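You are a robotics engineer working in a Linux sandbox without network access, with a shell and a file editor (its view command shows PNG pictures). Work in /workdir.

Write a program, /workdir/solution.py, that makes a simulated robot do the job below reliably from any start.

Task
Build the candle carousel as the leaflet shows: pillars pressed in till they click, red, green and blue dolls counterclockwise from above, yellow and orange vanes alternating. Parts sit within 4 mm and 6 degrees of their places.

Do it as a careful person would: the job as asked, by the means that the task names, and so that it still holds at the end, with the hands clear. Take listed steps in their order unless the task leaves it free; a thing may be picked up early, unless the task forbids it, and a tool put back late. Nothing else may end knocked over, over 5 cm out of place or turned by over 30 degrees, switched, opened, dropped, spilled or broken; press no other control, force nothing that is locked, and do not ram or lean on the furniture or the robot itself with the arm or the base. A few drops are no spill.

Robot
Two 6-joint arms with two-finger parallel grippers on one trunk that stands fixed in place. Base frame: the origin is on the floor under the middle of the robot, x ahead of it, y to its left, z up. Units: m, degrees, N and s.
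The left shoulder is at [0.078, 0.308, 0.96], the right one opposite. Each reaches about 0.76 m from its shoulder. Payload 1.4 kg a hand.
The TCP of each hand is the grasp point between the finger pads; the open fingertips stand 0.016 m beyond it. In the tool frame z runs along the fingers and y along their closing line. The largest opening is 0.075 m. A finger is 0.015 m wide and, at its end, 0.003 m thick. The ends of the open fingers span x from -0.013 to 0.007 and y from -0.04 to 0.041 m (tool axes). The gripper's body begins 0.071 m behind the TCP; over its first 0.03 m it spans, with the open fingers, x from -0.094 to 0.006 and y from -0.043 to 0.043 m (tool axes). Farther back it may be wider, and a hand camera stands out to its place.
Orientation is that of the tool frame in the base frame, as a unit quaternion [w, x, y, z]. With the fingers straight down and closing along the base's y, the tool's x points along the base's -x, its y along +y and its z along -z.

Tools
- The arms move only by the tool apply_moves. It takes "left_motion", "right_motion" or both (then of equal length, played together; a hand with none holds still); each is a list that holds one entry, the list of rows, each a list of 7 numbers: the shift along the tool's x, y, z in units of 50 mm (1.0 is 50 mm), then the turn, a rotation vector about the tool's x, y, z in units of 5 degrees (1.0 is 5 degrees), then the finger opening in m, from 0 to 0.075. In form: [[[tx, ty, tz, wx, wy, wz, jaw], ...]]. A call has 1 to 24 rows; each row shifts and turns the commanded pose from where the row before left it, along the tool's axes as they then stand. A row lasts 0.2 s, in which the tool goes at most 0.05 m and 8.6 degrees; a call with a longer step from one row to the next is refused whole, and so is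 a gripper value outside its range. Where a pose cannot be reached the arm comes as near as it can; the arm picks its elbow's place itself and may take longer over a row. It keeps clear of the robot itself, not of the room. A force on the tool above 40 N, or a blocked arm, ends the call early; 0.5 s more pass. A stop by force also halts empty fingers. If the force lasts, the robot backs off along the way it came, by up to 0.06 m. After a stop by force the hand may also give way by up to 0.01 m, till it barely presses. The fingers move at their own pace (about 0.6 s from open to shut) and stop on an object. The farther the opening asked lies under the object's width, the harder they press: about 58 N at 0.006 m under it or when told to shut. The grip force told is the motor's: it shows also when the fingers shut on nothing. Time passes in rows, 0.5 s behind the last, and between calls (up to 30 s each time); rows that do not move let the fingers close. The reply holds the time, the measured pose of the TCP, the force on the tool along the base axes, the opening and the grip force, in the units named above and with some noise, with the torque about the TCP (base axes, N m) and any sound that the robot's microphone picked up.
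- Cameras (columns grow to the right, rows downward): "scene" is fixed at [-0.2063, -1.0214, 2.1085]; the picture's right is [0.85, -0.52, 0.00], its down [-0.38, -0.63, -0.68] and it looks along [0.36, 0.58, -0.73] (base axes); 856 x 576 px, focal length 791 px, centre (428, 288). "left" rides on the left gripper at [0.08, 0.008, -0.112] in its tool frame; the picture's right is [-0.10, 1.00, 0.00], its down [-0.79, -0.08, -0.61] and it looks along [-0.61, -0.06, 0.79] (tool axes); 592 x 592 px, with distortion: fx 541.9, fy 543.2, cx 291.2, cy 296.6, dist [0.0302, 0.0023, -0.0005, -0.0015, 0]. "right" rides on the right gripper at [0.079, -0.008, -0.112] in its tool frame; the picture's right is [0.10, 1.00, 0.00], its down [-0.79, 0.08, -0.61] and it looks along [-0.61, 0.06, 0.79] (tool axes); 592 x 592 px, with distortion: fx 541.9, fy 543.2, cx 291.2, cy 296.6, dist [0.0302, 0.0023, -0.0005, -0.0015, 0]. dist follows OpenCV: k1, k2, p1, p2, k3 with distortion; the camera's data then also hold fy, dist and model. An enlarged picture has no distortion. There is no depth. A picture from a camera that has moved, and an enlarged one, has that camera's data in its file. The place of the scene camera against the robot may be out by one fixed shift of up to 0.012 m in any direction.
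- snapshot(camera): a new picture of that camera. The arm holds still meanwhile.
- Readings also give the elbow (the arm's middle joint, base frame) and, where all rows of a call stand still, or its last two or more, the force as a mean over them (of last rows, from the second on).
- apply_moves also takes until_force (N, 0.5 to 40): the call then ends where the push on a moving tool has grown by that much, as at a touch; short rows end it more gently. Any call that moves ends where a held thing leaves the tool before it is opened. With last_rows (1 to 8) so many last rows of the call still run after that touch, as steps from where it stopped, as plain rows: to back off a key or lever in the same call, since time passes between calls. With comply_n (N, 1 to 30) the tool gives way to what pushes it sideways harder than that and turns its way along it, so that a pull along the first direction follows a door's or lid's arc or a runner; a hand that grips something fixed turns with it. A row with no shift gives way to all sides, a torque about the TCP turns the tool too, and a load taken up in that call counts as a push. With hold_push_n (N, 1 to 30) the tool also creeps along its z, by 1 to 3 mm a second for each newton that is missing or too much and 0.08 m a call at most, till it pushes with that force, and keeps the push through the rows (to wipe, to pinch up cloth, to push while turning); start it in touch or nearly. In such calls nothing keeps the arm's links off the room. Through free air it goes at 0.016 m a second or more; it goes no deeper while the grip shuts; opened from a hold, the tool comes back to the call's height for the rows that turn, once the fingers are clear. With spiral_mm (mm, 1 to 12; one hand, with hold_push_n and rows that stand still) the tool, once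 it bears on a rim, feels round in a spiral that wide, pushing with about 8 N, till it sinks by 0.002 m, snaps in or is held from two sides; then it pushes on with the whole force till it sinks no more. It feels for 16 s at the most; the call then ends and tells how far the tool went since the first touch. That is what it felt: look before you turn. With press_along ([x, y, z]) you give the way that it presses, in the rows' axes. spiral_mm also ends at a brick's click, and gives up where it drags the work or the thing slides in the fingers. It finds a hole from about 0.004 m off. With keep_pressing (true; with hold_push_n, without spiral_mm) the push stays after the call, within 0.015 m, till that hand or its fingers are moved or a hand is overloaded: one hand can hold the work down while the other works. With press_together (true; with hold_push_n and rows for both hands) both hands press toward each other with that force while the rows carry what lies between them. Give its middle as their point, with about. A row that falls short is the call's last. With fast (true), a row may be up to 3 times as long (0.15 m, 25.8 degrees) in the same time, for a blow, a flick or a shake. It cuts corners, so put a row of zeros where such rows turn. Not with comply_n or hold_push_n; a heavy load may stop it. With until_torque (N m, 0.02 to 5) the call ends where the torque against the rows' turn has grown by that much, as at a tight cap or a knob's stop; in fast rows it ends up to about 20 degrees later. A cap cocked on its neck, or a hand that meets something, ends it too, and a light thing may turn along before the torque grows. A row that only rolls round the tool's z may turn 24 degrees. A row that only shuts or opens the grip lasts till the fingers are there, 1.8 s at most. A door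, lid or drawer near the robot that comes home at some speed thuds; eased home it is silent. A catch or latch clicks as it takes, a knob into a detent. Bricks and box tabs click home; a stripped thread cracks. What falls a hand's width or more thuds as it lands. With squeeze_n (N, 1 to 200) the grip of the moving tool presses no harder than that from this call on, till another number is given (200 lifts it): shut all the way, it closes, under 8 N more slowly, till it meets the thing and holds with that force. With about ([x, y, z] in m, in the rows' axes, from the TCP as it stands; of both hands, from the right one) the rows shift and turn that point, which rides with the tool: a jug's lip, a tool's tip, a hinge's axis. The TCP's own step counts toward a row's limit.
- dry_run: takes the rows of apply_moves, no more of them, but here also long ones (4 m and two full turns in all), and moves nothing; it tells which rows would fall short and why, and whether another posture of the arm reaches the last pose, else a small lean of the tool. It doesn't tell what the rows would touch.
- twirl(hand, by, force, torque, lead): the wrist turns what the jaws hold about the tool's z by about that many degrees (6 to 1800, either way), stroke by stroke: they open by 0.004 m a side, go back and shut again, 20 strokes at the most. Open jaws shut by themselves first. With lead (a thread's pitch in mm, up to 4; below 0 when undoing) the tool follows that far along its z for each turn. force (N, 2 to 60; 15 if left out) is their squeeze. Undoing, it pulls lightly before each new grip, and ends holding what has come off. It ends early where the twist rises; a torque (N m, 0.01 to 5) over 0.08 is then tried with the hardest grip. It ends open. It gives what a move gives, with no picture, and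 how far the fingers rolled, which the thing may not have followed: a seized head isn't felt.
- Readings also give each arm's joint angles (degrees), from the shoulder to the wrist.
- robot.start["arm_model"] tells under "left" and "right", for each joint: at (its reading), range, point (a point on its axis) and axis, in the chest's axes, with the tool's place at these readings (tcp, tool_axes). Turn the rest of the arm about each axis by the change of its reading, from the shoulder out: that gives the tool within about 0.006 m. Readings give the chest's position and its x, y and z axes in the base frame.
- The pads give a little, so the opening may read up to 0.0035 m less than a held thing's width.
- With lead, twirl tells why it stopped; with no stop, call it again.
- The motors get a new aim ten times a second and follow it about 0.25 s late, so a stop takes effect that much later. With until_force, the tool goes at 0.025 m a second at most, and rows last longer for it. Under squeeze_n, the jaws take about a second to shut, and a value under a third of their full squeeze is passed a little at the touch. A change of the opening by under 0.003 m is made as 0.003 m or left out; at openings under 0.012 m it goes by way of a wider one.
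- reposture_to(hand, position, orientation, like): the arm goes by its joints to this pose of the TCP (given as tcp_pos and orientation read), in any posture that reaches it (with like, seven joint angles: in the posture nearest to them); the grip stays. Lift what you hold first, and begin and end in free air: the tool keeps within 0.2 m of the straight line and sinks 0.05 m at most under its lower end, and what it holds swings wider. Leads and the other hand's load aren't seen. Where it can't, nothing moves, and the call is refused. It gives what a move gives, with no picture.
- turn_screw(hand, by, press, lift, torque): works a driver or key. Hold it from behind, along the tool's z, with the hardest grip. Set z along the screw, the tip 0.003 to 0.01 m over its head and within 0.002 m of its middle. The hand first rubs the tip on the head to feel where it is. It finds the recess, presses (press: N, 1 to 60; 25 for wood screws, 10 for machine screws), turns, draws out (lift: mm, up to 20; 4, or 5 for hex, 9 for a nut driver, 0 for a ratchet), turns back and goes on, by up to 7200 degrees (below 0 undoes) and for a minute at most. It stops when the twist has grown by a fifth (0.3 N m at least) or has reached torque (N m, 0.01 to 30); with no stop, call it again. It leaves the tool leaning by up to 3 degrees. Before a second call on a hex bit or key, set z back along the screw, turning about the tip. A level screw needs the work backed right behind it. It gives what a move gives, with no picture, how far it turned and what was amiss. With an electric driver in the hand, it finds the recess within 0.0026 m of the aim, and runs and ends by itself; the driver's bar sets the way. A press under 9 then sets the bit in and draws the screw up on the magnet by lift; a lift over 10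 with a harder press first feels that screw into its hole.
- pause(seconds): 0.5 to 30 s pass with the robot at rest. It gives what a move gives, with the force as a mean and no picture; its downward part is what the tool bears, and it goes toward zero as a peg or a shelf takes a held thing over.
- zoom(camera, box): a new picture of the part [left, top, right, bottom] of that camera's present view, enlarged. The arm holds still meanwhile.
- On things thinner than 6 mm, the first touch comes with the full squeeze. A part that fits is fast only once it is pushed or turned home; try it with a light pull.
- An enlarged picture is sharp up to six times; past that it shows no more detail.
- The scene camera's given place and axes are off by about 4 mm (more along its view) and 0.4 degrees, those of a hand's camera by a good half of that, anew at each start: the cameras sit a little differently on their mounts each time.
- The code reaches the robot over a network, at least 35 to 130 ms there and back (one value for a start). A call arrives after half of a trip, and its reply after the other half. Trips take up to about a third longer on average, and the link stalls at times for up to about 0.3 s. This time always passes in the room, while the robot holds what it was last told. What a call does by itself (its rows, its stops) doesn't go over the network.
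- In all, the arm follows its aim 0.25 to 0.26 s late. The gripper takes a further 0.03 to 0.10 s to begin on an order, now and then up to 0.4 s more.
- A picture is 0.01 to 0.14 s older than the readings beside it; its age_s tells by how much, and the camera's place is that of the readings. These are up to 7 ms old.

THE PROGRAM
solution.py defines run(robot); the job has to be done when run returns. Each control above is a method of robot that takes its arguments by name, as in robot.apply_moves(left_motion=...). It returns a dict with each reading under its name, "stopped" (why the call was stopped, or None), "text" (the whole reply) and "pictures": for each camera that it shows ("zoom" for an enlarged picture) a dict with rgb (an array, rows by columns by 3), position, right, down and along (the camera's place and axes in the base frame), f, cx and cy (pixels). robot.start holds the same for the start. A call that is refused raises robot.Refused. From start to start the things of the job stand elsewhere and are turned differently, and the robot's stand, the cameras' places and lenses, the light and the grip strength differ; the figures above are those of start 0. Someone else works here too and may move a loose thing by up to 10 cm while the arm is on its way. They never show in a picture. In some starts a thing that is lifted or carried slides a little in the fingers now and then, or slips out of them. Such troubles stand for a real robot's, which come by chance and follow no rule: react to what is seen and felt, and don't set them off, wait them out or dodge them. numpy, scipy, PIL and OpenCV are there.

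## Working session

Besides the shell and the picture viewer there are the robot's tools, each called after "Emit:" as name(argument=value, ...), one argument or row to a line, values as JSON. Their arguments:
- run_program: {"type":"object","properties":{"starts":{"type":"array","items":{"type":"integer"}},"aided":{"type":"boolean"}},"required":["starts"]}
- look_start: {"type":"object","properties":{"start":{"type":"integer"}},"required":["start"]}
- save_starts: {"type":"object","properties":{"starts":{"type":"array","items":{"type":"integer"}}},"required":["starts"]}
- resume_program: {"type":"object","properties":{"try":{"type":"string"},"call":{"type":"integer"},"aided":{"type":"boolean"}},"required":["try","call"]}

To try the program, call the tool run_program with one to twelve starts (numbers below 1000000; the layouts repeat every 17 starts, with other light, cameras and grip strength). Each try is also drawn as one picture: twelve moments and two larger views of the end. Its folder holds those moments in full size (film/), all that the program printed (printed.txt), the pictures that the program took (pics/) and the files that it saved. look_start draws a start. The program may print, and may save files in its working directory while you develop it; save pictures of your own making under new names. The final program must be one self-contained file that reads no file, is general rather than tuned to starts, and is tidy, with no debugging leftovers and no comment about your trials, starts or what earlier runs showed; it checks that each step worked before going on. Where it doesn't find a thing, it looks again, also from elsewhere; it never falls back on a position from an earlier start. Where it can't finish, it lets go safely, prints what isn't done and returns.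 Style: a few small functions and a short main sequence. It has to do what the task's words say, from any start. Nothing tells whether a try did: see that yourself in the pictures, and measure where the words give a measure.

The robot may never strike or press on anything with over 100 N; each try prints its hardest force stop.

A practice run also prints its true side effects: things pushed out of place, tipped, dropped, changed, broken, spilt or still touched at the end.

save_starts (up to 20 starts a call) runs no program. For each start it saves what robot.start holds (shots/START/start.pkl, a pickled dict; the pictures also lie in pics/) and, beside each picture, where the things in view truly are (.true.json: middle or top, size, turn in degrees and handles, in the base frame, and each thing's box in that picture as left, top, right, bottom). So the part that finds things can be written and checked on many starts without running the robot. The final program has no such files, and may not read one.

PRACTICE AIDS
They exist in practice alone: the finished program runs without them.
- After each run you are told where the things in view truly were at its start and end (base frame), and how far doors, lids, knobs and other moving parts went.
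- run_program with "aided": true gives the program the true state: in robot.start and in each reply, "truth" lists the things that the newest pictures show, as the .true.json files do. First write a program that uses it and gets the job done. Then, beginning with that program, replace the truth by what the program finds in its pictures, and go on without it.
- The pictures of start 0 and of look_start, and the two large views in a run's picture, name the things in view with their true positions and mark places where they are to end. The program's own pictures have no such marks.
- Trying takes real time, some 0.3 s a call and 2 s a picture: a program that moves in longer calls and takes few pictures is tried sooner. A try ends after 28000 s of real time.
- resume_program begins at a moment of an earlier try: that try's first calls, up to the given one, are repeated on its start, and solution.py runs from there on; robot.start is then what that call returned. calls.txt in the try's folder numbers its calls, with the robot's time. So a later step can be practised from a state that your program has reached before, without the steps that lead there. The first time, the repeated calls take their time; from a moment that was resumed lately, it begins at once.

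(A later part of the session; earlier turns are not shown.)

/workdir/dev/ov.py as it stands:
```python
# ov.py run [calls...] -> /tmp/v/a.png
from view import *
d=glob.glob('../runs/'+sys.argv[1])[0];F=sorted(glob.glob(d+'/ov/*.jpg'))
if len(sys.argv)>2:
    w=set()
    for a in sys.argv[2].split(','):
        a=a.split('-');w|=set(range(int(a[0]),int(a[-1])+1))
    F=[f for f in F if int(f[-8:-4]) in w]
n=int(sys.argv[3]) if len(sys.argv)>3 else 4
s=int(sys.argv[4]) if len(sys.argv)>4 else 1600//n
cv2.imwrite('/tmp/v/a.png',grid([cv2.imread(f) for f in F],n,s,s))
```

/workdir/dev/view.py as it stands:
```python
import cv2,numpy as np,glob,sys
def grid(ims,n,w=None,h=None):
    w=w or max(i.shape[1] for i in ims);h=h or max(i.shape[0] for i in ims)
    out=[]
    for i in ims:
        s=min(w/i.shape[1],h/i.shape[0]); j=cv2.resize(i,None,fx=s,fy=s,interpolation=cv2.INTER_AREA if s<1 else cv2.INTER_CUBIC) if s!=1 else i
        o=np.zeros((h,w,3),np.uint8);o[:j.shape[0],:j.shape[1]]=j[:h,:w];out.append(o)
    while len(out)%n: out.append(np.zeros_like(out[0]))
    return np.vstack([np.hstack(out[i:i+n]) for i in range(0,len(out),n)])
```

Emit:
run_program(
  starts=[510,511,512,513,514,518,519,522,524,525,526,541],
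)

```text
start 510: the program ran to its end; ended at 412 s after 224 calls; force stops 0; side effects: none; picture: runs/028_start510/film.png
truly, at the start (base frame, m): carousel base middle [0.562, 0.048, 0.75], turned -90.0 degrees; doll turntable middle [0.415, 0.415, 0.834], turned -104.0 degrees; red carousel doll middle [0.542, 0.214, 0.773], turned -90.0 degrees; green carousel doll middle [0.533, 0.33, 0.773], turned -68.0 degrees; blue carousel doll middle [0.498, 0.236, 0.773], turned -82.0 degrees; carousel bridge middle [0.639, 0.271, 0.747], turned -74.0 degrees; rotor hub middle [0.571, 0.438, 0.762], turned -102.0 degrees; yellow vane middle [0.424, -0.166, 0.766], turned 6.0 degrees; orange vane middle [0.429, -0.216, 0.766], turned 6.0 degrees; yellow vane middle [0.445, -0.365, 0.766], turned 6.0 degrees; orange vane middle [0.435, -0.266, 0.766], turned 6.0 degrees; yellow vane middle [0.451, -0.415, 0.766], turned 6.0 degrees; orange vane middle [0.44, -0.315, 0.766], turned 6.0 degrees; tea light middle [0.641, -0.133, 0.748], turned -90.0 degrees; tea light middle [0.549, -0.149, 0.748], turned -71.0 degrees; tea light middle [0.542, -0.267, 0.748], turned -124.0 degrees
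truly, at the end (base frame, m): carousel base middle [0.477, 0.029, 0.75], turned 0.0 degrees; doll turntable middle [0.44, 0.409, 0.838], turned -107.0 degrees; red carousel doll middle [0.542, 0.214, 0.773], turned -90.0 degrees; green carousel doll middle [0.533, 0.33, 0.773], turned -68.0 degrees; blue carousel doll middle [0.498, 0.236, 0.773], turned -82.0 degrees; carousel bridge middle [0.639, 0.271, 0.747], turned -74.0 degrees; rotor hub middle [0.571, 0.438, 0.762], turned -102.0 degrees; yellow vane middle [0.424, -0.166, 0.766], turned 6.0 degrees; orange vane middle [0.429, -0.216, 0.766], turned 6.0 degrees; yellow vane middle [0.445, -0.365, 0.766], turned 6.0 degrees; orange vane middle [0.435, -0.266, 0.766], turned 6.0 degrees; orange vane middle [0.44, -0.315, 0.766], turned 6.0 degrees; tea light middle [0.641, -0.133, 0.748], turned -90.0 degrees; tea light middle [0.549, -0.149, 0.748], turned -71.0 degrees; tea light middle [0.542, -0.267, 0.748], turned -124.0 degrees; tea light middle [0.548, -0.342, 0.748], turned -125.0 degrees
FAILED step 2 not found: turntable

start 511: the program ran to its end; ended at 1500 s after 952 calls; force stops 0; side effects: none; picture: runs/028_start511/film.png
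truly, at the start (base frame, m): carousel base middle [0.545, 0.051, 0.75], turned -91.0 degrees; doll turntable middle [0.4, 0.423, 0.834], turned -81.0 degrees; red carousel doll middle [0.638, 0.234, 0.773], turned -112.0 degrees; green carousel doll middle [0.505, 0.323, 0.773], turned -110.0 degrees; blue carousel doll middle [0.499, 0.227, 0.773], turned -74.0 degrees; carousel bridge middle [0.57, 0.286, 0.747], turned -84.0 degrees; rotor hub middle [0.545, 0.449, 0.762], turned -129.0 degrees; yellow vane middle [0.421, -0.143, 0.766], turned 3.0 degrees; orange vane middle [0.424, -0.193, 0.766], turned 3.0 degrees; yellow vane middle [0.433, -0.343, 0.766], turned 3.0 degrees; orange vane middle [0.427, -0.243, 0.766], turned 3.0 degrees; yellow vane middle [0.436, -0.393, 0.766], turned 3.0 degrees; orange vane middle [0.43, -0.293, 0.766], turned 3.0 degrees; tea light middle [0.614, -0.109, 0.748], turned -77.0 degrees; tea light middle [0.507, -0.117, 0.748], turned -93.0 degrees; tea light middle [0.552, -0.243, 0.748], turned -89.0 degrees
truly, at the end (base frame, m): carousel base middle [0.479, 0.041, 0.75], turned -176.0 degrees; doll turntable middle [0.479, 0.042, 0.833], turned 15.0 degrees; red carousel doll middle [0.512, 0.033, 0.801], turned 68.0 degrees; green carousel doll middle [0.47, 0.075, 0.801], turned -104.0 degrees; blue carousel doll middle [0.455, 0.017, 0.801], turned -30.0 degrees; carousel bridge middle [0.479, 0.042, 0.883], turned 4.0 degrees; rotor hub middle [0.479, 0.041, 0.925], turned -116.0 degrees; yellow vane middle [0.545, 0.046, 0.923], turned 4.0 degrees; orange vane middle [0.516, -0.013, 0.923], turned -56.0 degrees; yellow vane middle [0.441, 0.096, 0.923], turned 124.0 degrees; orange vane middle [0.508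, 0.101, 0.923], turned 64.0 degrees; yellow vane middle [0.45, -0.018, 0.923], turned -116.0 degrees; orange vane middle [0.413, 0.036, 0.923], turned -176.0 degrees; tea light middle [0.546, -0.018, 0.763], turned -24.0 degrees; tea light middle [0.538, 0.109, 0.763], turned -177.0 degrees; tea light middle [0.419, -0.027, 0.763], turned -18.0 degrees
ok t=1500

start 512: the program ran to its end; ended at 1840 s after 1151 calls; force stops 0; side effects: none; picture: runs/028_start512/film.png
truly, at the start (base frame, m): carousel base middle [0.551, 0.04, 0.75], turned -86.0 degrees; doll turntable middle [0.423, 0.415, 0.834], turned -78.0 degrees; red carousel doll middle [0.587, 0.203, 0.773], turned -62.0 degrees; green carousel doll middle [0.402, 0.204, 0.773], turned -92.0 degrees; blue carousel doll middle [0.529, 0.198, 0.773], turned -98.0 degrees; carousel bridge middle [0.646, 0.302, 0.747], turned -87.0 degrees; rotor hub middle [0.549, 0.426, 0.762], turned -86.0 degrees; yellow vane middle [0.429, -0.135, 0.766], turned -5.0 degrees; orange vane middle [0.425, -0.184, 0.766], turned -5.0 degrees; yellow vane middle [0.413, -0.334, 0.766], turned -5.0 degrees; orange vane middle [0.421, -0.234, 0.766], turned -5.0 degrees; yellow vane middle [0.409, -0.384, 0.766], turned -5.0 degrees; orange vane middle [0.417, -0.284, 0.766], turned -5.0 degrees; tea light middle [0.594, -0.133, 0.748], turned -115.0 degrees; tea light middle [0.543, -0.217, 0.748], turned -101.0 degrees; tea light middle [0.655, -0.186, 0.748], turned -92.0 degrees
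truly, at the end (base frame, m): carousel base middle [0.483, 0.025, 0.75], turned -1.0 degrees; doll turntable middle [0.483, 0.025, 0.833], turned -17.0 degrees; green carousel doll middle [0.506, -0.001, 0.801], turned 4.0 degrees; blue carousel doll middle [0.494, 0.057, 0.801], turned 119.0 degrees; carousel bridge middle [0.483, 0.025, 0.883], turned -1.0 degrees; rotor hub middle [0.483, 0.024, 0.925], turned 5.0 degrees; yellow vane middle [0.521, -0.03, 0.921], turned -55.0 degrees; orange vane middle [0.42, -0.186, 0.766], turned -5.0 degrees; yellow vane middle [0.41, -0.335, 0.762], turned -5.0 degrees; orange vane middle [0.549, 0.03, 0.923], turned 5.0 degrees; yellow vane middle [0.417, 0.019, 0.923], turned -175.0 degrees; orange vane middle [0.455, -0.036, 0.92], turned -115.0 degrees; tea light middle [0.42, 0.09, 0.763], turned -30.0 degrees; tea light middle [0.548, 0.087, 0.763], turned -58.0 degrees; tea light middle [0.545, -0.041, 0.763], turned -8.0 degrees; tea light middle [0.418, -0.038, 0.763], turned -44.0 degrees
FAILED step 18 not found: yellow vane

start 513: the program ran to its end; ended at 1822 s after 1169 calls; force stops 0; side effects: none; picture: runs/028_start513/film.png
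truly, at the start (base frame, m): carousel base middle [0.549, 0.037, 0.75], turned -91.0 degrees; doll turntable middle [0.386, 0.371, 0.834], turned -73.0 degrees; red carousel doll middle [0.578, 0.243, 0.773], turned -115.0 degrees; green carousel doll middle [0.558, 0.356, 0.773], turned -87.0 degrees; blue carousel doll middle [0.529, 0.254, 0.773], turned -86.0 degrees; carousel bridge middle [0.656, 0.288, 0.747], turned -93.0 degrees; rotor hub middle [0.568, 0.456, 0.762], turned -89.0 degrees; yellow vane middle [0.436, -0.163, 0.766], turned -2.0 degrees; orange vane middle [0.435, -0.213, 0.766], turned -2.0 degrees; yellow vane middle [0.43, -0.363, 0.766], turned -2.0 degrees; orange vane middle [0.433, -0.263, 0.766], turned -2.0 degrees; yellow vane middle [0.429, -0.413, 0.766], turned -2.0 degrees; orange vane middle [0.432, -0.313, 0.766], turned -2.0 degrees; tea light middle [0.574, -0.142, 0.748], turned -80.0 degrees; tea light middle [0.644, -0.204, 0.748], turned -110.0 degrees; tea light middle [0.537, -0.253, 0.748], turned -59.0 degrees
truly, at the end (base frame, m): carousel base middle [0.467, 0.028, 0.75], turned -178.0 degrees; doll turntable middle [0.467, 0.028, 0.833], turned 17.0 degrees; red carousel doll middle [0.456, 0.061, 0.801], turned -120.0 degrees; green carousel doll middle [0.444, 0.003, 0.801], turned 29.0 degrees; blue carousel doll middle [0.5, 0.02, 0.801], turned 107.0 degrees; carousel bridge middle [0.467, 0.028, 0.883], turned -178.0 degrees; rotor hub middle [0.467, 0.028, 0.925], turned -59.0 degrees; yellow vane middle [0.533, 0.028, 0.923], turned 1.0 degrees; orange vane middle [0.499, 0.086, 0.923], turned 61.0 degrees; yellow vane middle [0.433, 0.085, 0.923], turned 121.0 degrees; orange vane middle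 [0.5, -0.03, 0.923], turned -59.0 degrees; yellow vane middle [0.434, -0.03, 0.923], turned -119.0 degrees; orange vane middle [0.4, 0.027, 0.923], turned -179.0 degrees; tea light middle [0.4, 0.089, 0.763], turned 14.0 degrees; tea light middle [0.405, -0.038, 0.763], turned -21.0 degrees; tea light middle [0.527, 0.095, 0.763], turned 7.0 degrees
ok t=1822

start 514: the program ran to its end; ended at 1766 s after 1120 calls; force stops 0; side effects: none; picture: runs/028_start514/film.png
truly, at the start (base frame, m): carousel base middle [0.553, 0.04, 0.75], turned -87.0 degrees; doll turntable middle [0.42, 0.426, 0.834], turned -83.0 degrees; red carousel doll middle [0.522, 0.194, 0.773], turned -86.0 degrees; green carousel doll middle [0.526, 0.343, 0.773], turned -86.0 degrees; blue carousel doll middle [0.525, 0.25, 0.773], turned -107.0 degrees; carousel bridge middle [0.624, 0.295, 0.747], turned -62.0 degrees; rotor hub middle [0.568, 0.45, 0.762], turned -65.0 degrees; yellow vane middle [0.417, -0.149, 0.766], turned -2.0 degrees; orange vane middle [0.415, -0.198, 0.766], turned -2.0 degrees; yellow vane middle [0.409, -0.348, 0.766], turned -2.0 degrees; orange vane middle [0.413, -0.248, 0.766], turned -2.0 degrees; yellow vane middle [0.407, -0.398, 0.766], turned -2.0 degrees; orange vane middle [0.411, -0.298, 0.766], turned -2.0 degrees; tea light middle [0.589, -0.154, 0.748], turned -70.0 degrees; tea light middle [0.6, -0.227, 0.748], turned -89.0 degrees; tea light middle [0.658, -0.285, 0.748], turned -100.0 degrees
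truly, at the end (base frame, m): carousel base middle [0.46, 0.032, 0.75], turned -2.0 degrees; doll turntable middle [0.46, 0.032, 0.833], turned 13.0 degrees; red carousel doll middle [0.493, 0.022, 0.801], turned 43.0 degrees; green carousel doll middle [0.453, 0.065, 0.801], turned -92.0 degrees; blue carousel doll middle [0.435, 0.008, 0.801], turned -91.0 degrees; carousel bridge middle [0.46, 0.031, 0.883], turned -2.0 degrees; rotor hub middle [0.46, 0.032, 0.925], turned -60.0 degrees; yellow vane middle [0.426, 0.089, 0.923], turned 120.0 degrees; orange vane middle [0.493, 0.09, 0.923], turned 60.0 degrees; yellow vane middle [0.526, 0.032, 0.923], turned 0.0 degrees; orange vane middle [0.493, -0.026, 0.923], turned -60.0 degrees; yellow vane middle [0.427, -0.026, 0.923], turned -120.0 degrees; orange vane middle [0.393, 0.031, 0.923], turned -180.0 degrees; tea light middle [0.398, 0.097, 0.763], turned -93.0 degrees; tea light middle [0.394, -0.03, 0.763], turned -35.0 degrees; tea light middle [0.521, -0.034, 0.763], turned -4.0 degrees
ok t=1766

start 518: the program ran to its end; ended at 995 s after 553 calls; force stops 0; side effects: none; picture: runs/028_start518/film.png
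truly, at the start (base frame, m): carousel base middle [0.541, 0.043, 0.75], turned -84.0 degrees; doll turntable middle [0.417, 0.428, 0.834], turned -96.0 degrees; green carousel doll middle [0.503, 0.334, 0.773], turned -124.0 degrees; blue carousel doll middle [0.569, 0.314, 0.773], turned -89.0 degrees; carousel bridge middle [0.661, 0.302, 0.747], turned -122.0 degrees; rotor hub middle [0.635, 0.45, 0.762], turned -67.0 degrees; yellow vane middle [0.46, -0.176, 0.766], turned -3.0 degrees; orange vane middle [0.457, -0.226, 0.766], turned -3.0 degrees; yellow vane middle [0.448, -0.376, 0.766], turned -3.0 degrees; orange vane middle [0.454, -0.276, 0.766], turned -3.0 degrees; yellow vane middle [0.445, -0.426, 0.766], turned -3.0 degrees; orange vane middle [0.451, -0.326, 0.766], turned -3.0 degrees; tea light middle [0.565, -0.13, 0.748], turned -84.0 degrees; tea light middle [0.627, -0.219, 0.748], turned -115.0 degrees; tea light middle [0.547, -0.272, 0.748], turned -99.0 degrees; tea light middle [0.561, -0.386, 0.748], turned -103.0 degrees
truly, at the end (base frame, m): carousel base middle [0.479, 0.009, 0.75], turned -4.0 degrees; doll turntable middle [0.479, 0.009, 0.833], turned -20.0 degrees; red carousel doll middle [0.501, -0.017, 0.801], turned 11.0 degrees; green carousel doll middle [0.491, 0.041, 0.801], turned 163.0 degrees; blue carousel doll middle [0.445, 0.003, 0.801], turned -64.0 degrees; carousel bridge middle [0.661, 0.302, 0.747], turned -122.0 degrees; rotor hub middle [0.635, 0.45, 0.762], turned -67.0 degrees; yellow vane middle [0.46, -0.176, 0.766], turned -3.0 degrees; orange vane middle [0.457, -0.226, 0.766], turned -3.0 degrees; yellow vane middle [0.448, -0.376, 0.766], turned -3.0 degrees; orange vane middle [0.454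, -0.276, 0.766], turned -3.0 degrees; yellow vane middle [0.445, -0.426, 0.766], turned -3.0 degrees; orange vane middle [0.451, -0.326, 0.766], turned -3.0 degrees; tea light middle [0.565, -0.13, 0.748], turned -84.0 degrees; tea light middle [0.627, -0.219, 0.748], turned -115.0 degrees; tea light middle [0.547, -0.272, 0.748], turned -99.0 degrees
FAILED step 8 not found: tea light

start 519: the program ran to its end; ended at 1699 s after 1150 calls; force stops 0; side effects: none; picture: runs/028_start519/film.png
truly, at the start (base frame, m): carousel base middle [0.542, 0.038, 0.75], turned -88.0 degrees; doll turntable middle [0.411, 0.418, 0.834], turned -93.0 degrees; red carousel doll middle [0.653, 0.224, 0.773], turned -122.0 degrees; green carousel doll middle [0.602, 0.39, 0.773], turned -108.0 degrees; blue carousel doll middle [0.488, 0.306, 0.773], turned -86.0 degrees; carousel bridge middle [0.584, 0.264, 0.747], turned -90.0 degrees; rotor hub middle [0.654, 0.466, 0.762], turned -81.0 degrees; yellow vane middle [0.425, -0.145, 0.766], turned -3.0 degrees; orange vane middle [0.423, -0.195, 0.766], turned -3.0 degrees; yellow vane middle [0.416, -0.345, 0.766], turned -3.0 degrees; orange vane middle [0.421, -0.245, 0.766], turned -3.0 degrees; yellow vane middle [0.414, -0.395, 0.766], turned -3.0 degrees; orange vane middle [0.419, -0.295, 0.766], turned -3.0 degrees; tea light middle [0.628, -0.171, 0.748], turned -70.0 degrees; tea light middle [0.559, -0.18, 0.748], turned -76.0 degrees; tea light middle [0.619, -0.254, 0.748], turned -69.0 degrees
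truly, at the end (base frame, m): carousel base middle [0.475, 0.023, 0.75], turned -2.0 degrees; doll turntable middle [0.475, 0.023, 0.833], turned -21.0 degrees; red carousel doll middle [0.496, -0.004, 0.801], turned -15.0 degrees; green carousel doll middle [0.487, 0.055, 0.801], turned 141.0 degrees; blue carousel doll middle [0.441, 0.018, 0.801], turned -16.0 degrees; carousel bridge middle [0.475, 0.022, 0.883], turned 178.0 degrees; rotor hub middle [0.475, 0.022, 0.925], turned -58.0 degrees; yellow vane middle [0.444, -0.036, 0.923], turned -118.0 degrees; orange vane middle [0.506, 0.081, 0.923], turned 62.0 degrees; yellow vane middle [0.541, 0.025, 0.923], turned 2.0 degrees; orange vane middle [0.51, -0.034, 0.923], turned -58.0 degrees; yellow vane middle [0.439, 0.079, 0.923], turned 122.0 degrees; orange vane middle [0.408, 0.02, 0.923], turned -178.0 degrees; tea light middle [0.408, -0.039, 0.763], turned -39.0 degrees; tea light middle [0.54, 0.084, 0.763], turned -33.0 degrees; tea light middle [0.413, 0.088, 0.763], turned 29.0 degrees
ok t=1699

start 522: the program ran to its end; ended at 891 s after 522 calls; force stops 0; side effects: none; picture: runs/028_start522/film.png
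truly, at the start (base frame, m): carousel base middle [0.564, 0.043, 0.75], turned -88.0 degrees; doll turntable middle [0.375, 0.34, 0.834], turned -92.0 degrees; red carousel doll middle [0.552, 0.217, 0.773], turned -81.0 degrees; green carousel doll middle [0.496, 0.21, 0.773], turned -111.0 degrees; blue carousel doll middle [0.561, 0.303, 0.773], turned -119.0 degrees; carousel bridge middle [0.638, 0.273, 0.747], turned -94.0 degrees; rotor hub middle [0.594, 0.459, 0.762], turned -125.0 degrees; yellow vane middle [0.437, -0.162, 0.766], turned -3.0 degrees; orange vane middle [0.435, -0.211, 0.766], turned -3.0 degrees; yellow vane middle [0.427, -0.361, 0.766], turned -3.0 degrees; orange vane middle [0.432, -0.261, 0.766], turned -3.0 degrees; yellow vane middle [0.424, -0.411, 0.766], turned -3.0 degrees; orange vane middle [0.429, -0.311, 0.766], turned -3.0 degrees; tea light middle [0.631, -0.132, 0.748], turned -92.0 degrees; tea light middle [0.637, -0.213, 0.748], turned -69.0 degrees; tea light middle [0.596, -0.283, 0.748], turned -113.0 degrees
truly, at the end (base frame, m): carousel base middle [0.475, 0.031, 0.75], turned -2.0 degrees; doll turntable middle [0.475, 0.031, 0.833], turned 18.0 degrees; red carousel doll middle [0.464, 0.064, 0.801], turned -132.0 degrees; green carousel doll middle [0.452, 0.006, 0.801], turned -18.0 degrees; blue carousel doll middle [0.508, 0.024, 0.801], turned 49.0 degrees; carousel bridge middle [0.638, 0.273, 0.747], turned -94.0 degrees; rotor hub middle [0.594, 0.459, 0.762], turned -125.0 degrees; yellow vane middle [0.437, -0.162, 0.766], turned -3.0 degrees; orange vane middle [0.435, -0.211, 0.766], turned -3.0 degrees; yellow vane middle [0.427, -0.361, 0.766], turned -3.0 degrees; orange vane middle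 [0.432, -0.261, 0.766], turned -3.0 degrees; yellow vane middle [0.424, -0.411, 0.766], turned -3.0 degrees; orange vane middle [0.429, -0.311, 0.766], turned -3.0 degrees; tea light middle [0.631, -0.132, 0.748], turned -92.0 degrees; tea light middle [0.637, -0.213, 0.748], turned -69.0 degrees; tea light middle [0.596, -0.283, 0.748], turned -113.0 degrees
FAILED step 8 not found: tea light

start 524: the program ran to its end; ended at 1803 s after 1217 calls; force stops 0; side effects: none; picture: runs/028_start524/film.png
truly, at the start (base frame, m): carousel base middle [0.556, 0.046, 0.75], turned -85.0 degrees; doll turntable middle [0.424, 0.404, 0.834], turned -97.0 degrees; red carousel doll middle [0.578, 0.221, 0.773], turned -109.0 degrees; green carousel doll middle [0.557, 0.35, 0.773], turned -94.0 degrees; blue carousel doll middle [0.513, 0.22, 0.773], turned -60.0 degrees; carousel bridge middle [0.64, 0.302, 0.747], turned -99.0 degrees; rotor hub middle [0.577, 0.477, 0.762], turned -70.0 degrees; yellow vane middle [0.43, -0.116, 0.766], turned -2.0 degrees; orange vane middle [0.428, -0.166, 0.766], turned -2.0 degrees; yellow vane middle [0.422, -0.316, 0.766], turned -2.0 degrees; orange vane middle [0.426, -0.216, 0.766], turned -2.0 degrees; yellow vane middle [0.42, -0.366, 0.766], turned -2.0 degrees; orange vane middle [0.424, -0.266, 0.766], turned -2.0 degrees; tea light middle [0.573, -0.145, 0.748], turned -67.0 degrees; tea light middle [0.655, -0.14, 0.748], turned -82.0 degrees; tea light middle [0.601, -0.259, 0.748], turned -128.0 degrees
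truly, at the end (base frame, m): carousel base middle [0.482, 0.028, 0.75], turned 0.0 degrees; doll turntable middle [0.482, 0.028, 0.833], turned -21.0 degrees; red carousel doll middle [0.448, 0.023, 0.801], turned -157.0 degrees; green carousel doll middle [0.504, 0.001, 0.801], turned 25.0 degrees; blue carousel doll middle [0.495, 0.06, 0.801], turned 132.0 degrees; carousel bridge middle [0.482, 0.028, 0.883], turned -180.0 degrees; rotor hub middle [0.482, 0.028, 0.925], turned -53.0 degrees; yellow vane middle [0.548, 0.037, 0.923], turned 7.0 degrees; orange vane middle [0.508, 0.09, 0.923], turned 67.0 degrees; yellow vane middle [0.442, 0.081, 0.923], turned 127.0 degrees; orange vane middle [0.523, -0.024, 0.923], turned -53.0 degrees; yellow vane middle [0.456, -0.033, 0.923], turned -113.0 degrees; orange vane middle [0.416, 0.02, 0.923], turned -173.0 degrees; tea light middle [0.418, 0.092, 0.763], turned 19.0 degrees; tea light middle [0.546, -0.036, 0.763], turned -7.0 degrees; tea light middle [0.418, -0.036, 0.763], turned -71.0 degrees
ok t=1803

start 525: the program ran to its end; ended at 1488 s after 912 calls; force stops 0; side effects: none; picture: runs/028_start525/film.png
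truly, at the start (base frame, m): carousel base middle [0.533, 0.045, 0.75], turned -94.0 degrees; doll turntable middle [0.424, 0.382, 0.834], turned -95.0 degrees; red carousel doll middle [0.533, 0.206, 0.773], turned -99.0 degrees; green carousel doll middle [0.53, 0.344, 0.773], turned -74.0 degrees; blue carousel doll middle [0.535, 0.29, 0.773], turned -69.0 degrees; carousel bridge middle [0.618, 0.279, 0.747], turned -93.0 degrees; rotor hub middle [0.614, 0.436, 0.762], turned -113.0 degrees; yellow vane middle [0.438, -0.154, 0.766], turned 2.0 degrees; orange vane middle [0.44, -0.204, 0.766], turned 2.0 degrees; yellow vane middle [0.445, -0.354, 0.766], turned 2.0 degrees; orange vane middle [0.441, -0.254, 0.766], turned 2.0 degrees; yellow vane middle [0.446, -0.404, 0.766], turned 2.0 degrees; orange vane middle [0.443, -0.304, 0.766], turned 2.0 degrees; tea light middle [0.631, -0.186, 0.748], turned -93.0 degrees; tea light middle [0.627, -0.246, 0.748], turned -114.0 degrees; tea light middle [0.619, -0.313, 0.748], turned -107.0 degrees
truly, at the end (base frame, m): carousel base middle [0.466, 0.026, 0.75], turned -175.0 degrees; doll turntable middle [0.466, 0.026, 0.833], turned -21.0 degrees; red carousel doll middle [0.432, 0.021, 0.801], turned -148.0 degrees; green carousel doll middle [0.487, 0.0, 0.801], turned 57.0 degrees; blue carousel doll middle [0.478, 0.058, 0.801], turned -152.0 degrees; carousel bridge middle [0.466, 0.026, 0.883], turned -175.0 degrees; rotor hub middle [0.466, 0.026, 0.925], turned -118.0 degrees; yellow vane middle [0.532, 0.028, 0.923], turned 2.0 degrees; orange vane middle [0.497, 0.085, 0.923], turned 62.0 degrees; yellow vane middle [0.431, 0.083, 0.923], turned 122.0 degrees; orange vane middle [0.5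, -0.031, 0.923], turned -58.0 degrees; yellow vane middle [0.434, -0.032, 0.923], turned -118.0 degrees; orange vane middle [0.399, 0.024, 0.923], turned -178.0 degrees; tea light middle [0.534, -0.031, 0.763], turned -50.0 degrees; tea light middle [0.408, -0.043, 0.763], turned -40.0 degrees; tea light middle [0.397, 0.083, 0.763], turned 177.0 degrees
ok t=1488

start 526: the program ran to its end; ended at 1723 s after 1153 calls; force stops 0; side effects: none; picture: runs/028_start526/film.png
truly, at the start (base frame, m): carousel base middle [0.531, 0.046, 0.75], turned -92.0 degrees; doll turntable middle [0.423, 0.423, 0.834], turned -101.0 degrees; red carousel doll middle [0.619, 0.231, 0.773], turned -93.0 degrees; green carousel doll middle [0.566, 0.253, 0.773], turned -81.0 degrees; blue carousel doll middle [0.499, 0.296, 0.773], turned -68.0 degrees; carousel bridge middle [0.693, 0.291, 0.747], turned -98.0 degrees; rotor hub middle [0.581, 0.427, 0.762], turned -89.0 degrees; yellow vane middle [0.435, -0.137, 0.766], turned -5.0 degrees; orange vane middle [0.43, -0.187, 0.766], turned -5.0 degrees; yellow vane middle [0.416, -0.336, 0.766], turned -5.0 degrees; orange vane middle [0.426, -0.237, 0.766], turned -5.0 degrees; yellow vane middle [0.412, -0.386, 0.766], turned -5.0 degrees; orange vane middle [0.421, -0.287, 0.766], turned -5.0 degrees; tea light middle [0.574, -0.157, 0.748], turned -101.0 degrees; tea light middle [0.639, -0.12, 0.748], turned -87.0 degrees; tea light middle [0.565, -0.262, 0.748], turned -83.0 degrees
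truly, at the end (base frame, m): carousel base middle [0.482, 0.029, 0.75], turned -178.0 degrees; doll turntable middle [0.482, 0.029, 0.833], turned 9.0 degrees; red carousel doll middle [0.455, 0.007, 0.801], turned -17.0 degrees; green carousel doll middle [0.514, 0.016, 0.801], turned 31.0 degrees; blue carousel doll middle [0.477, 0.063, 0.801], turned 161.0 degrees; carousel bridge middle [0.482, 0.028, 0.883], turned -178.0 degrees; rotor hub middle [0.482, 0.029, 0.925], turned -61.0 degrees; yellow vane middle [0.548, 0.028, 0.923], turned -1.0 degrees; orange vane middle [0.516, 0.086, 0.923], turned 59.0 degrees; yellow vane middle [0.45, 0.087, 0.923], turned 119.0 degrees; orange vane middle [0.514, -0.029, 0.923], turned -61.0 degrees; yellow vane middle [0.448, -0.028, 0.923], turned -121.0 degrees; orange vane middle [0.415, 0.03, 0.923], turned 179.0 degrees; tea light middle [0.42, -0.037, 0.763], turned -53.0 degrees; tea light middle [0.548, -0.031, 0.763], turned -35.0 degrees; tea light middle [0.415, 0.09, 0.763], turned -160.0 degrees
ok t=1723

start 541: the program ran to its end; ended at 1697 s after 1123 calls; force stops 0; side effects: none; picture: runs/028_start541/film.png
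truly, at the start (base frame, m): carousel base middle [0.556, 0.046, 0.75], turned -85.0 degrees; doll turntable middle [0.424, 0.404, 0.834], turned -97.0 degrees; red carousel doll middle [0.578, 0.221, 0.773], turned -109.0 degrees; green carousel doll middle [0.557, 0.35, 0.773], turned -94.0 degrees; blue carousel doll middle [0.513, 0.22, 0.773], turned -60.0 degrees; carousel bridge middle [0.64, 0.302, 0.747], turned -99.0 degrees; rotor hub middle [0.577, 0.477, 0.762], turned -70.0 degrees; yellow vane middle [0.43, -0.116, 0.766], turned -2.0 degrees; orange vane middle [0.428, -0.166, 0.766], turned -2.0 degrees; yellow vane middle [0.422, -0.316, 0.766], turned -2.0 degrees; orange vane middle [0.426, -0.216, 0.766], turned -2.0 degrees; yellow vane middle [0.42, -0.366, 0.766], turned -2.0 degrees; orange vane middle [0.424, -0.266, 0.766], turned -2.0 degrees; tea light middle [0.573, -0.145, 0.748], turned -67.0 degrees; tea light middle [0.655, -0.14, 0.748], turned -82.0 degrees; tea light middle [0.601, -0.259, 0.748], turned -128.0 degrees
truly, at the end (base frame, m): carousel base middle [0.482, 0.034, 0.75], turned -3.0 degrees; doll turntable middle [0.482, 0.034, 0.833], turned -18.0 degrees; red carousel doll middle [0.448, 0.028, 0.801], turned -144.0 degrees; green carousel doll middle [0.505, 0.009, 0.801], turned 26.0 degrees; blue carousel doll middle [0.493, 0.067, 0.801], turned 133.0 degrees; carousel bridge middle [0.482, 0.034, 0.883], turned 177.0 degrees; rotor hub middle [0.482, 0.034, 0.925], turned -59.0 degrees; yellow vane middle [0.548, 0.035, 0.923], turned 1.0 degrees; orange vane middle [0.514, 0.093, 0.923], turned 61.0 degrees; yellow vane middle [0.447, 0.091, 0.923], turned 121.0 degrees; orange vane middle [0.516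, -0.023, 0.923], turned -59.0 degrees; yellow vane middle [0.45, -0.024, 0.923], turned -119.0 degrees; orange vane middle [0.415, 0.033, 0.923], turned -179.0 degrees; tea light middle [0.421, 0.101, 0.763], turned 17.0 degrees; tea light middle [0.542, -0.032, 0.763], turned 1.0 degrees; tea light middle [0.415, -0.026, 0.763], turned -86.0 degrees
ok t=1697
```

```bash
sed -n '2p;20p;40p;60p' /tmp/mem.txt; cd /workdir; for r in runs/028_start*; do echo "== $r"; grep -a -E "TROUBLE|NOTE given|STOPPED|SOUND" $r/log.txt | grep -v snap | cut -c1-150 | awk '{k=$0; sub(/^ *[0-9]+ +[0-9.]+ +/,"",k); if (k!=p) print; p=k}'; done
```

```text
== runs/028_start510
  46   95.0   STOPPED stopped in row 6 (left hand): the held thing left the tool; the commanded pose is now the measured one
  46   95.0 TROUBLE Failed the left arm was stopped on its way
  71  137.4 TROUBLE Failed not found: turntable
== runs/028_start511
 795 1247.0 TROUBLE Failed the seat of the orange vane is out of reach
== runs/028_start512
 681 1119.9 TROUBLE Failed the rack came along with the yellow vane
1035 1614.6 TROUBLE Failed the seat of the yellow vane is out of reach
1048 1650.5 TROUBLE Failed the yellow vane is not where it should be
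1074 1698.9 TROUBLE Failed not found: yellow vane
== runs/028_start513
  26   54.4  NOTE given up tea light
  26   54.4 TROUBLE Failed not found: tea light, tea light
  38   75.5   NOTE given up tea light
 513  831.5 TROUBLE Failed the tea light is not where it should be
1061 1659.3 TROUBLE Failed the rack came along with the yellow vane
== runs/028_start514
 706 1098.9 TROUBLE Failed the rack came along with the yellow vane
== runs/028_start518
 375  648.6 TROUBLE Failed the tea light is not where it should be
 401  699.3 TROUBLE Failed not found: tea light
== runs/028_start519
 794 1198.2    STOPPED out of reach
 795 1199.0 TROUBLE Failed the right arm was stopped on its way
== runs/028_start522
 343  558.4 TROUBLE Failed the tea light is not where it should be
 369  608.3 TROUBLE Failed not found: tea light
 500  851.6   NOTE given up tea light
 522  890.9 TROUBLE Failed not found: tea light
== runs/028_start524
== runs/028_start525
  26   57.8 TROUBLE Failed not found: hub
== runs/028_start526
 321  528.3 TROUBLE Failed the tea light is not where it should be
== runs/028_start541
```

```bash
cd /workdir/dev; cat /tmp/mem.txt | head -3; awk '$1>=368 && $1<=402' ../runs/028_start518/log.txt | grep -v ' J ' | cut -c1-260; python3 ov.py 028_start518 370-402 4 450
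```

```text
bash: line 317: setsid: command not found
 369  638.2   travel left
 371  642.0     fits base:0.83 turnta:0.65 greend:0.64 bluedo:0.51 yellow:0.88 reddol:0.83 rack:0.65 pillar:0.83 orange:0.80 orange:0.82 orange:0.79 yellow:0.86 tealig:0.70
 373  645.7      miss [  3.7   0.1 -28.1] [ 0.2  0.4 -0.2] z 17.6
 373  645.7     fits base:0.82 turnta:0.69 bluedo:0.50 greend:0.65 reddol:0.76 rack:0.73 orange:0.72 orange:0.73 orange:0.82 yellow:0.87 tealig:0.50 tealig:0.50 tealig:0.50 tealig:0.49
 375  648.6   FAILED the tea light is not where it should be
 375  648.6  FAILED the tea light is not where it should be
 375  648.6 TROUBLE Failed the tea light is not where it should be
 375  648.6 recover
 375  648.6  travel left
 375  648.6     fits base:0.80 turnta:0.69 greend:0.65 bluedo:0.53 reddol:0.79 orange:0.77 orange:0.68 orange:0.79 tealig:0.38 tealig:0.38 tealig:0.38 tealig:0.38 base:0.80 base:0.80 base:0.80
 377  655.9  survey
 377  655.9   travel left
 379  658.9   travel left
 379  658.9      fits finger:0.75 base:0.78 turnta:0.69 pillar:0.70 pillar:0.77 greend:0.67 bluedo:0.57 tealig:0.59 yellow:0.84 tealig:0.54 reddol:0.71 base:0.71 tealig:0.58 tealig:0.14 tealig:0.09 tealig:0.16 tealig:0.54
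 381  662.7   travel left
 381  662.7      fits finger:0.80 bridge:0.93 hub:0.93 bridge:0.93 tealig:0.17 tealig:0.27 tealig:0.28
 383  666.1   travel right
 383  666.1      fits finger:0.80 holder:0.82 bridge:0.93 hub:0.89 base:0.73 holder:0.81 bridge:0.93 hub:0.90 tealig:0.17 tealig:0.28 tealig:0.11
 385  670.0   travel right
 385  670.0      fits finger:0.78 base:0.80 turnta:0.80 pillar:0.74 yellow:0.89 pillar:0.79 bluedo:0.71 reddol:0.78 tealig:0.78 tealig:0.78 greend:0.68 base:0.76 tealig:0.79 tealig:0.04 tealig:0.21 tealig:0.24 tealig:0.78
 387  673.7   travel right
 387  673.7      fits finger:0.75 yellow:0.91 orange:0.91 orange:0.89 orange:0.85 yellow:0.86 tealig:0.78 tealig:0.78 tealig:0.77 tealig:0.78 tealig:0.78 tealig:0.17 tealig:0.40 tealig:0.41 tealig:0.27 tealig:0.77
 389  677.3   travel left
 389  677.3      fits finger:0.76 rack:0.77 base:0.86 orange:0.83 orange:0.84 yellow:0.81 yellow:0.85 yellow:0.84 tealig:0.83 tealig:0.67 rack:0.70 tealig:0.83 tealig:0.27 tealig:0.18 tealig:0.14 tealig:0.65
 391  681.1   travel left
 391  681.1      fits finger:0.75 base:0.71 turnta:0.55 bridge:0.92 greend:0.69 reddol:0.73 bluedo:0.55 bridge:0.92 tealig:0.14 tealig:0.12 tealig:0.05
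 393  684.8   travel left
 393  684.8      fits finger:0.79 hub:0.91 holder:0.76 hub:0.91 tealig:0.11 tealig:0.19 tealig:0.06
 395  688.4   travel right
 395  688.4      fits finger:0.77 base:0.76 holder:0.89 pillar:0.79 greend:0.70 tealig:0.23 tealig:0.10
 397  691.9   travel right
 397  691.9      fits finger:0.77 base:0.81 turnta:0.78 yellow:0.92 orange:0.84 orange:0.82 rack:0.69 orange:0.79 tealig:0.75 tealig:0.76 reddol:0.81 tealig:0.65 pillar:0.84 tealig:0.76 tealig:0.76 tealig:0.20 tealig:0.15 tealig:0.13 tealig:0.66
 399  695.7   travel right
 399  695.7      fits finger:0.79 orange:0.88 yellow:0.89 yellow:0.90 rack:0.62 tealig:0.02 tealig:0.05 tealig:0.02
 401  699.3   FAILED not found: tea light
 401  699.3  FAILED not found: tea light
 401  699.3 TROUBLE Failed not found: tea light
 401  699.3 recover
 401  699.3  travel left
 401  699.3     fits finger:0.78 base:0.78 rack:0.72 orange:0.75 yellow:0.89 orange:0.84 pillar:0.85 orange:0.82 yellow:0.76 tealig:0.57 tealig:0.59 reddol:0.80 rack:0.67 tealig:0.54 tealig:0.31 tealig:0.35 tealig:0.11 tealig:0.57
 402  703.2  travel right
```

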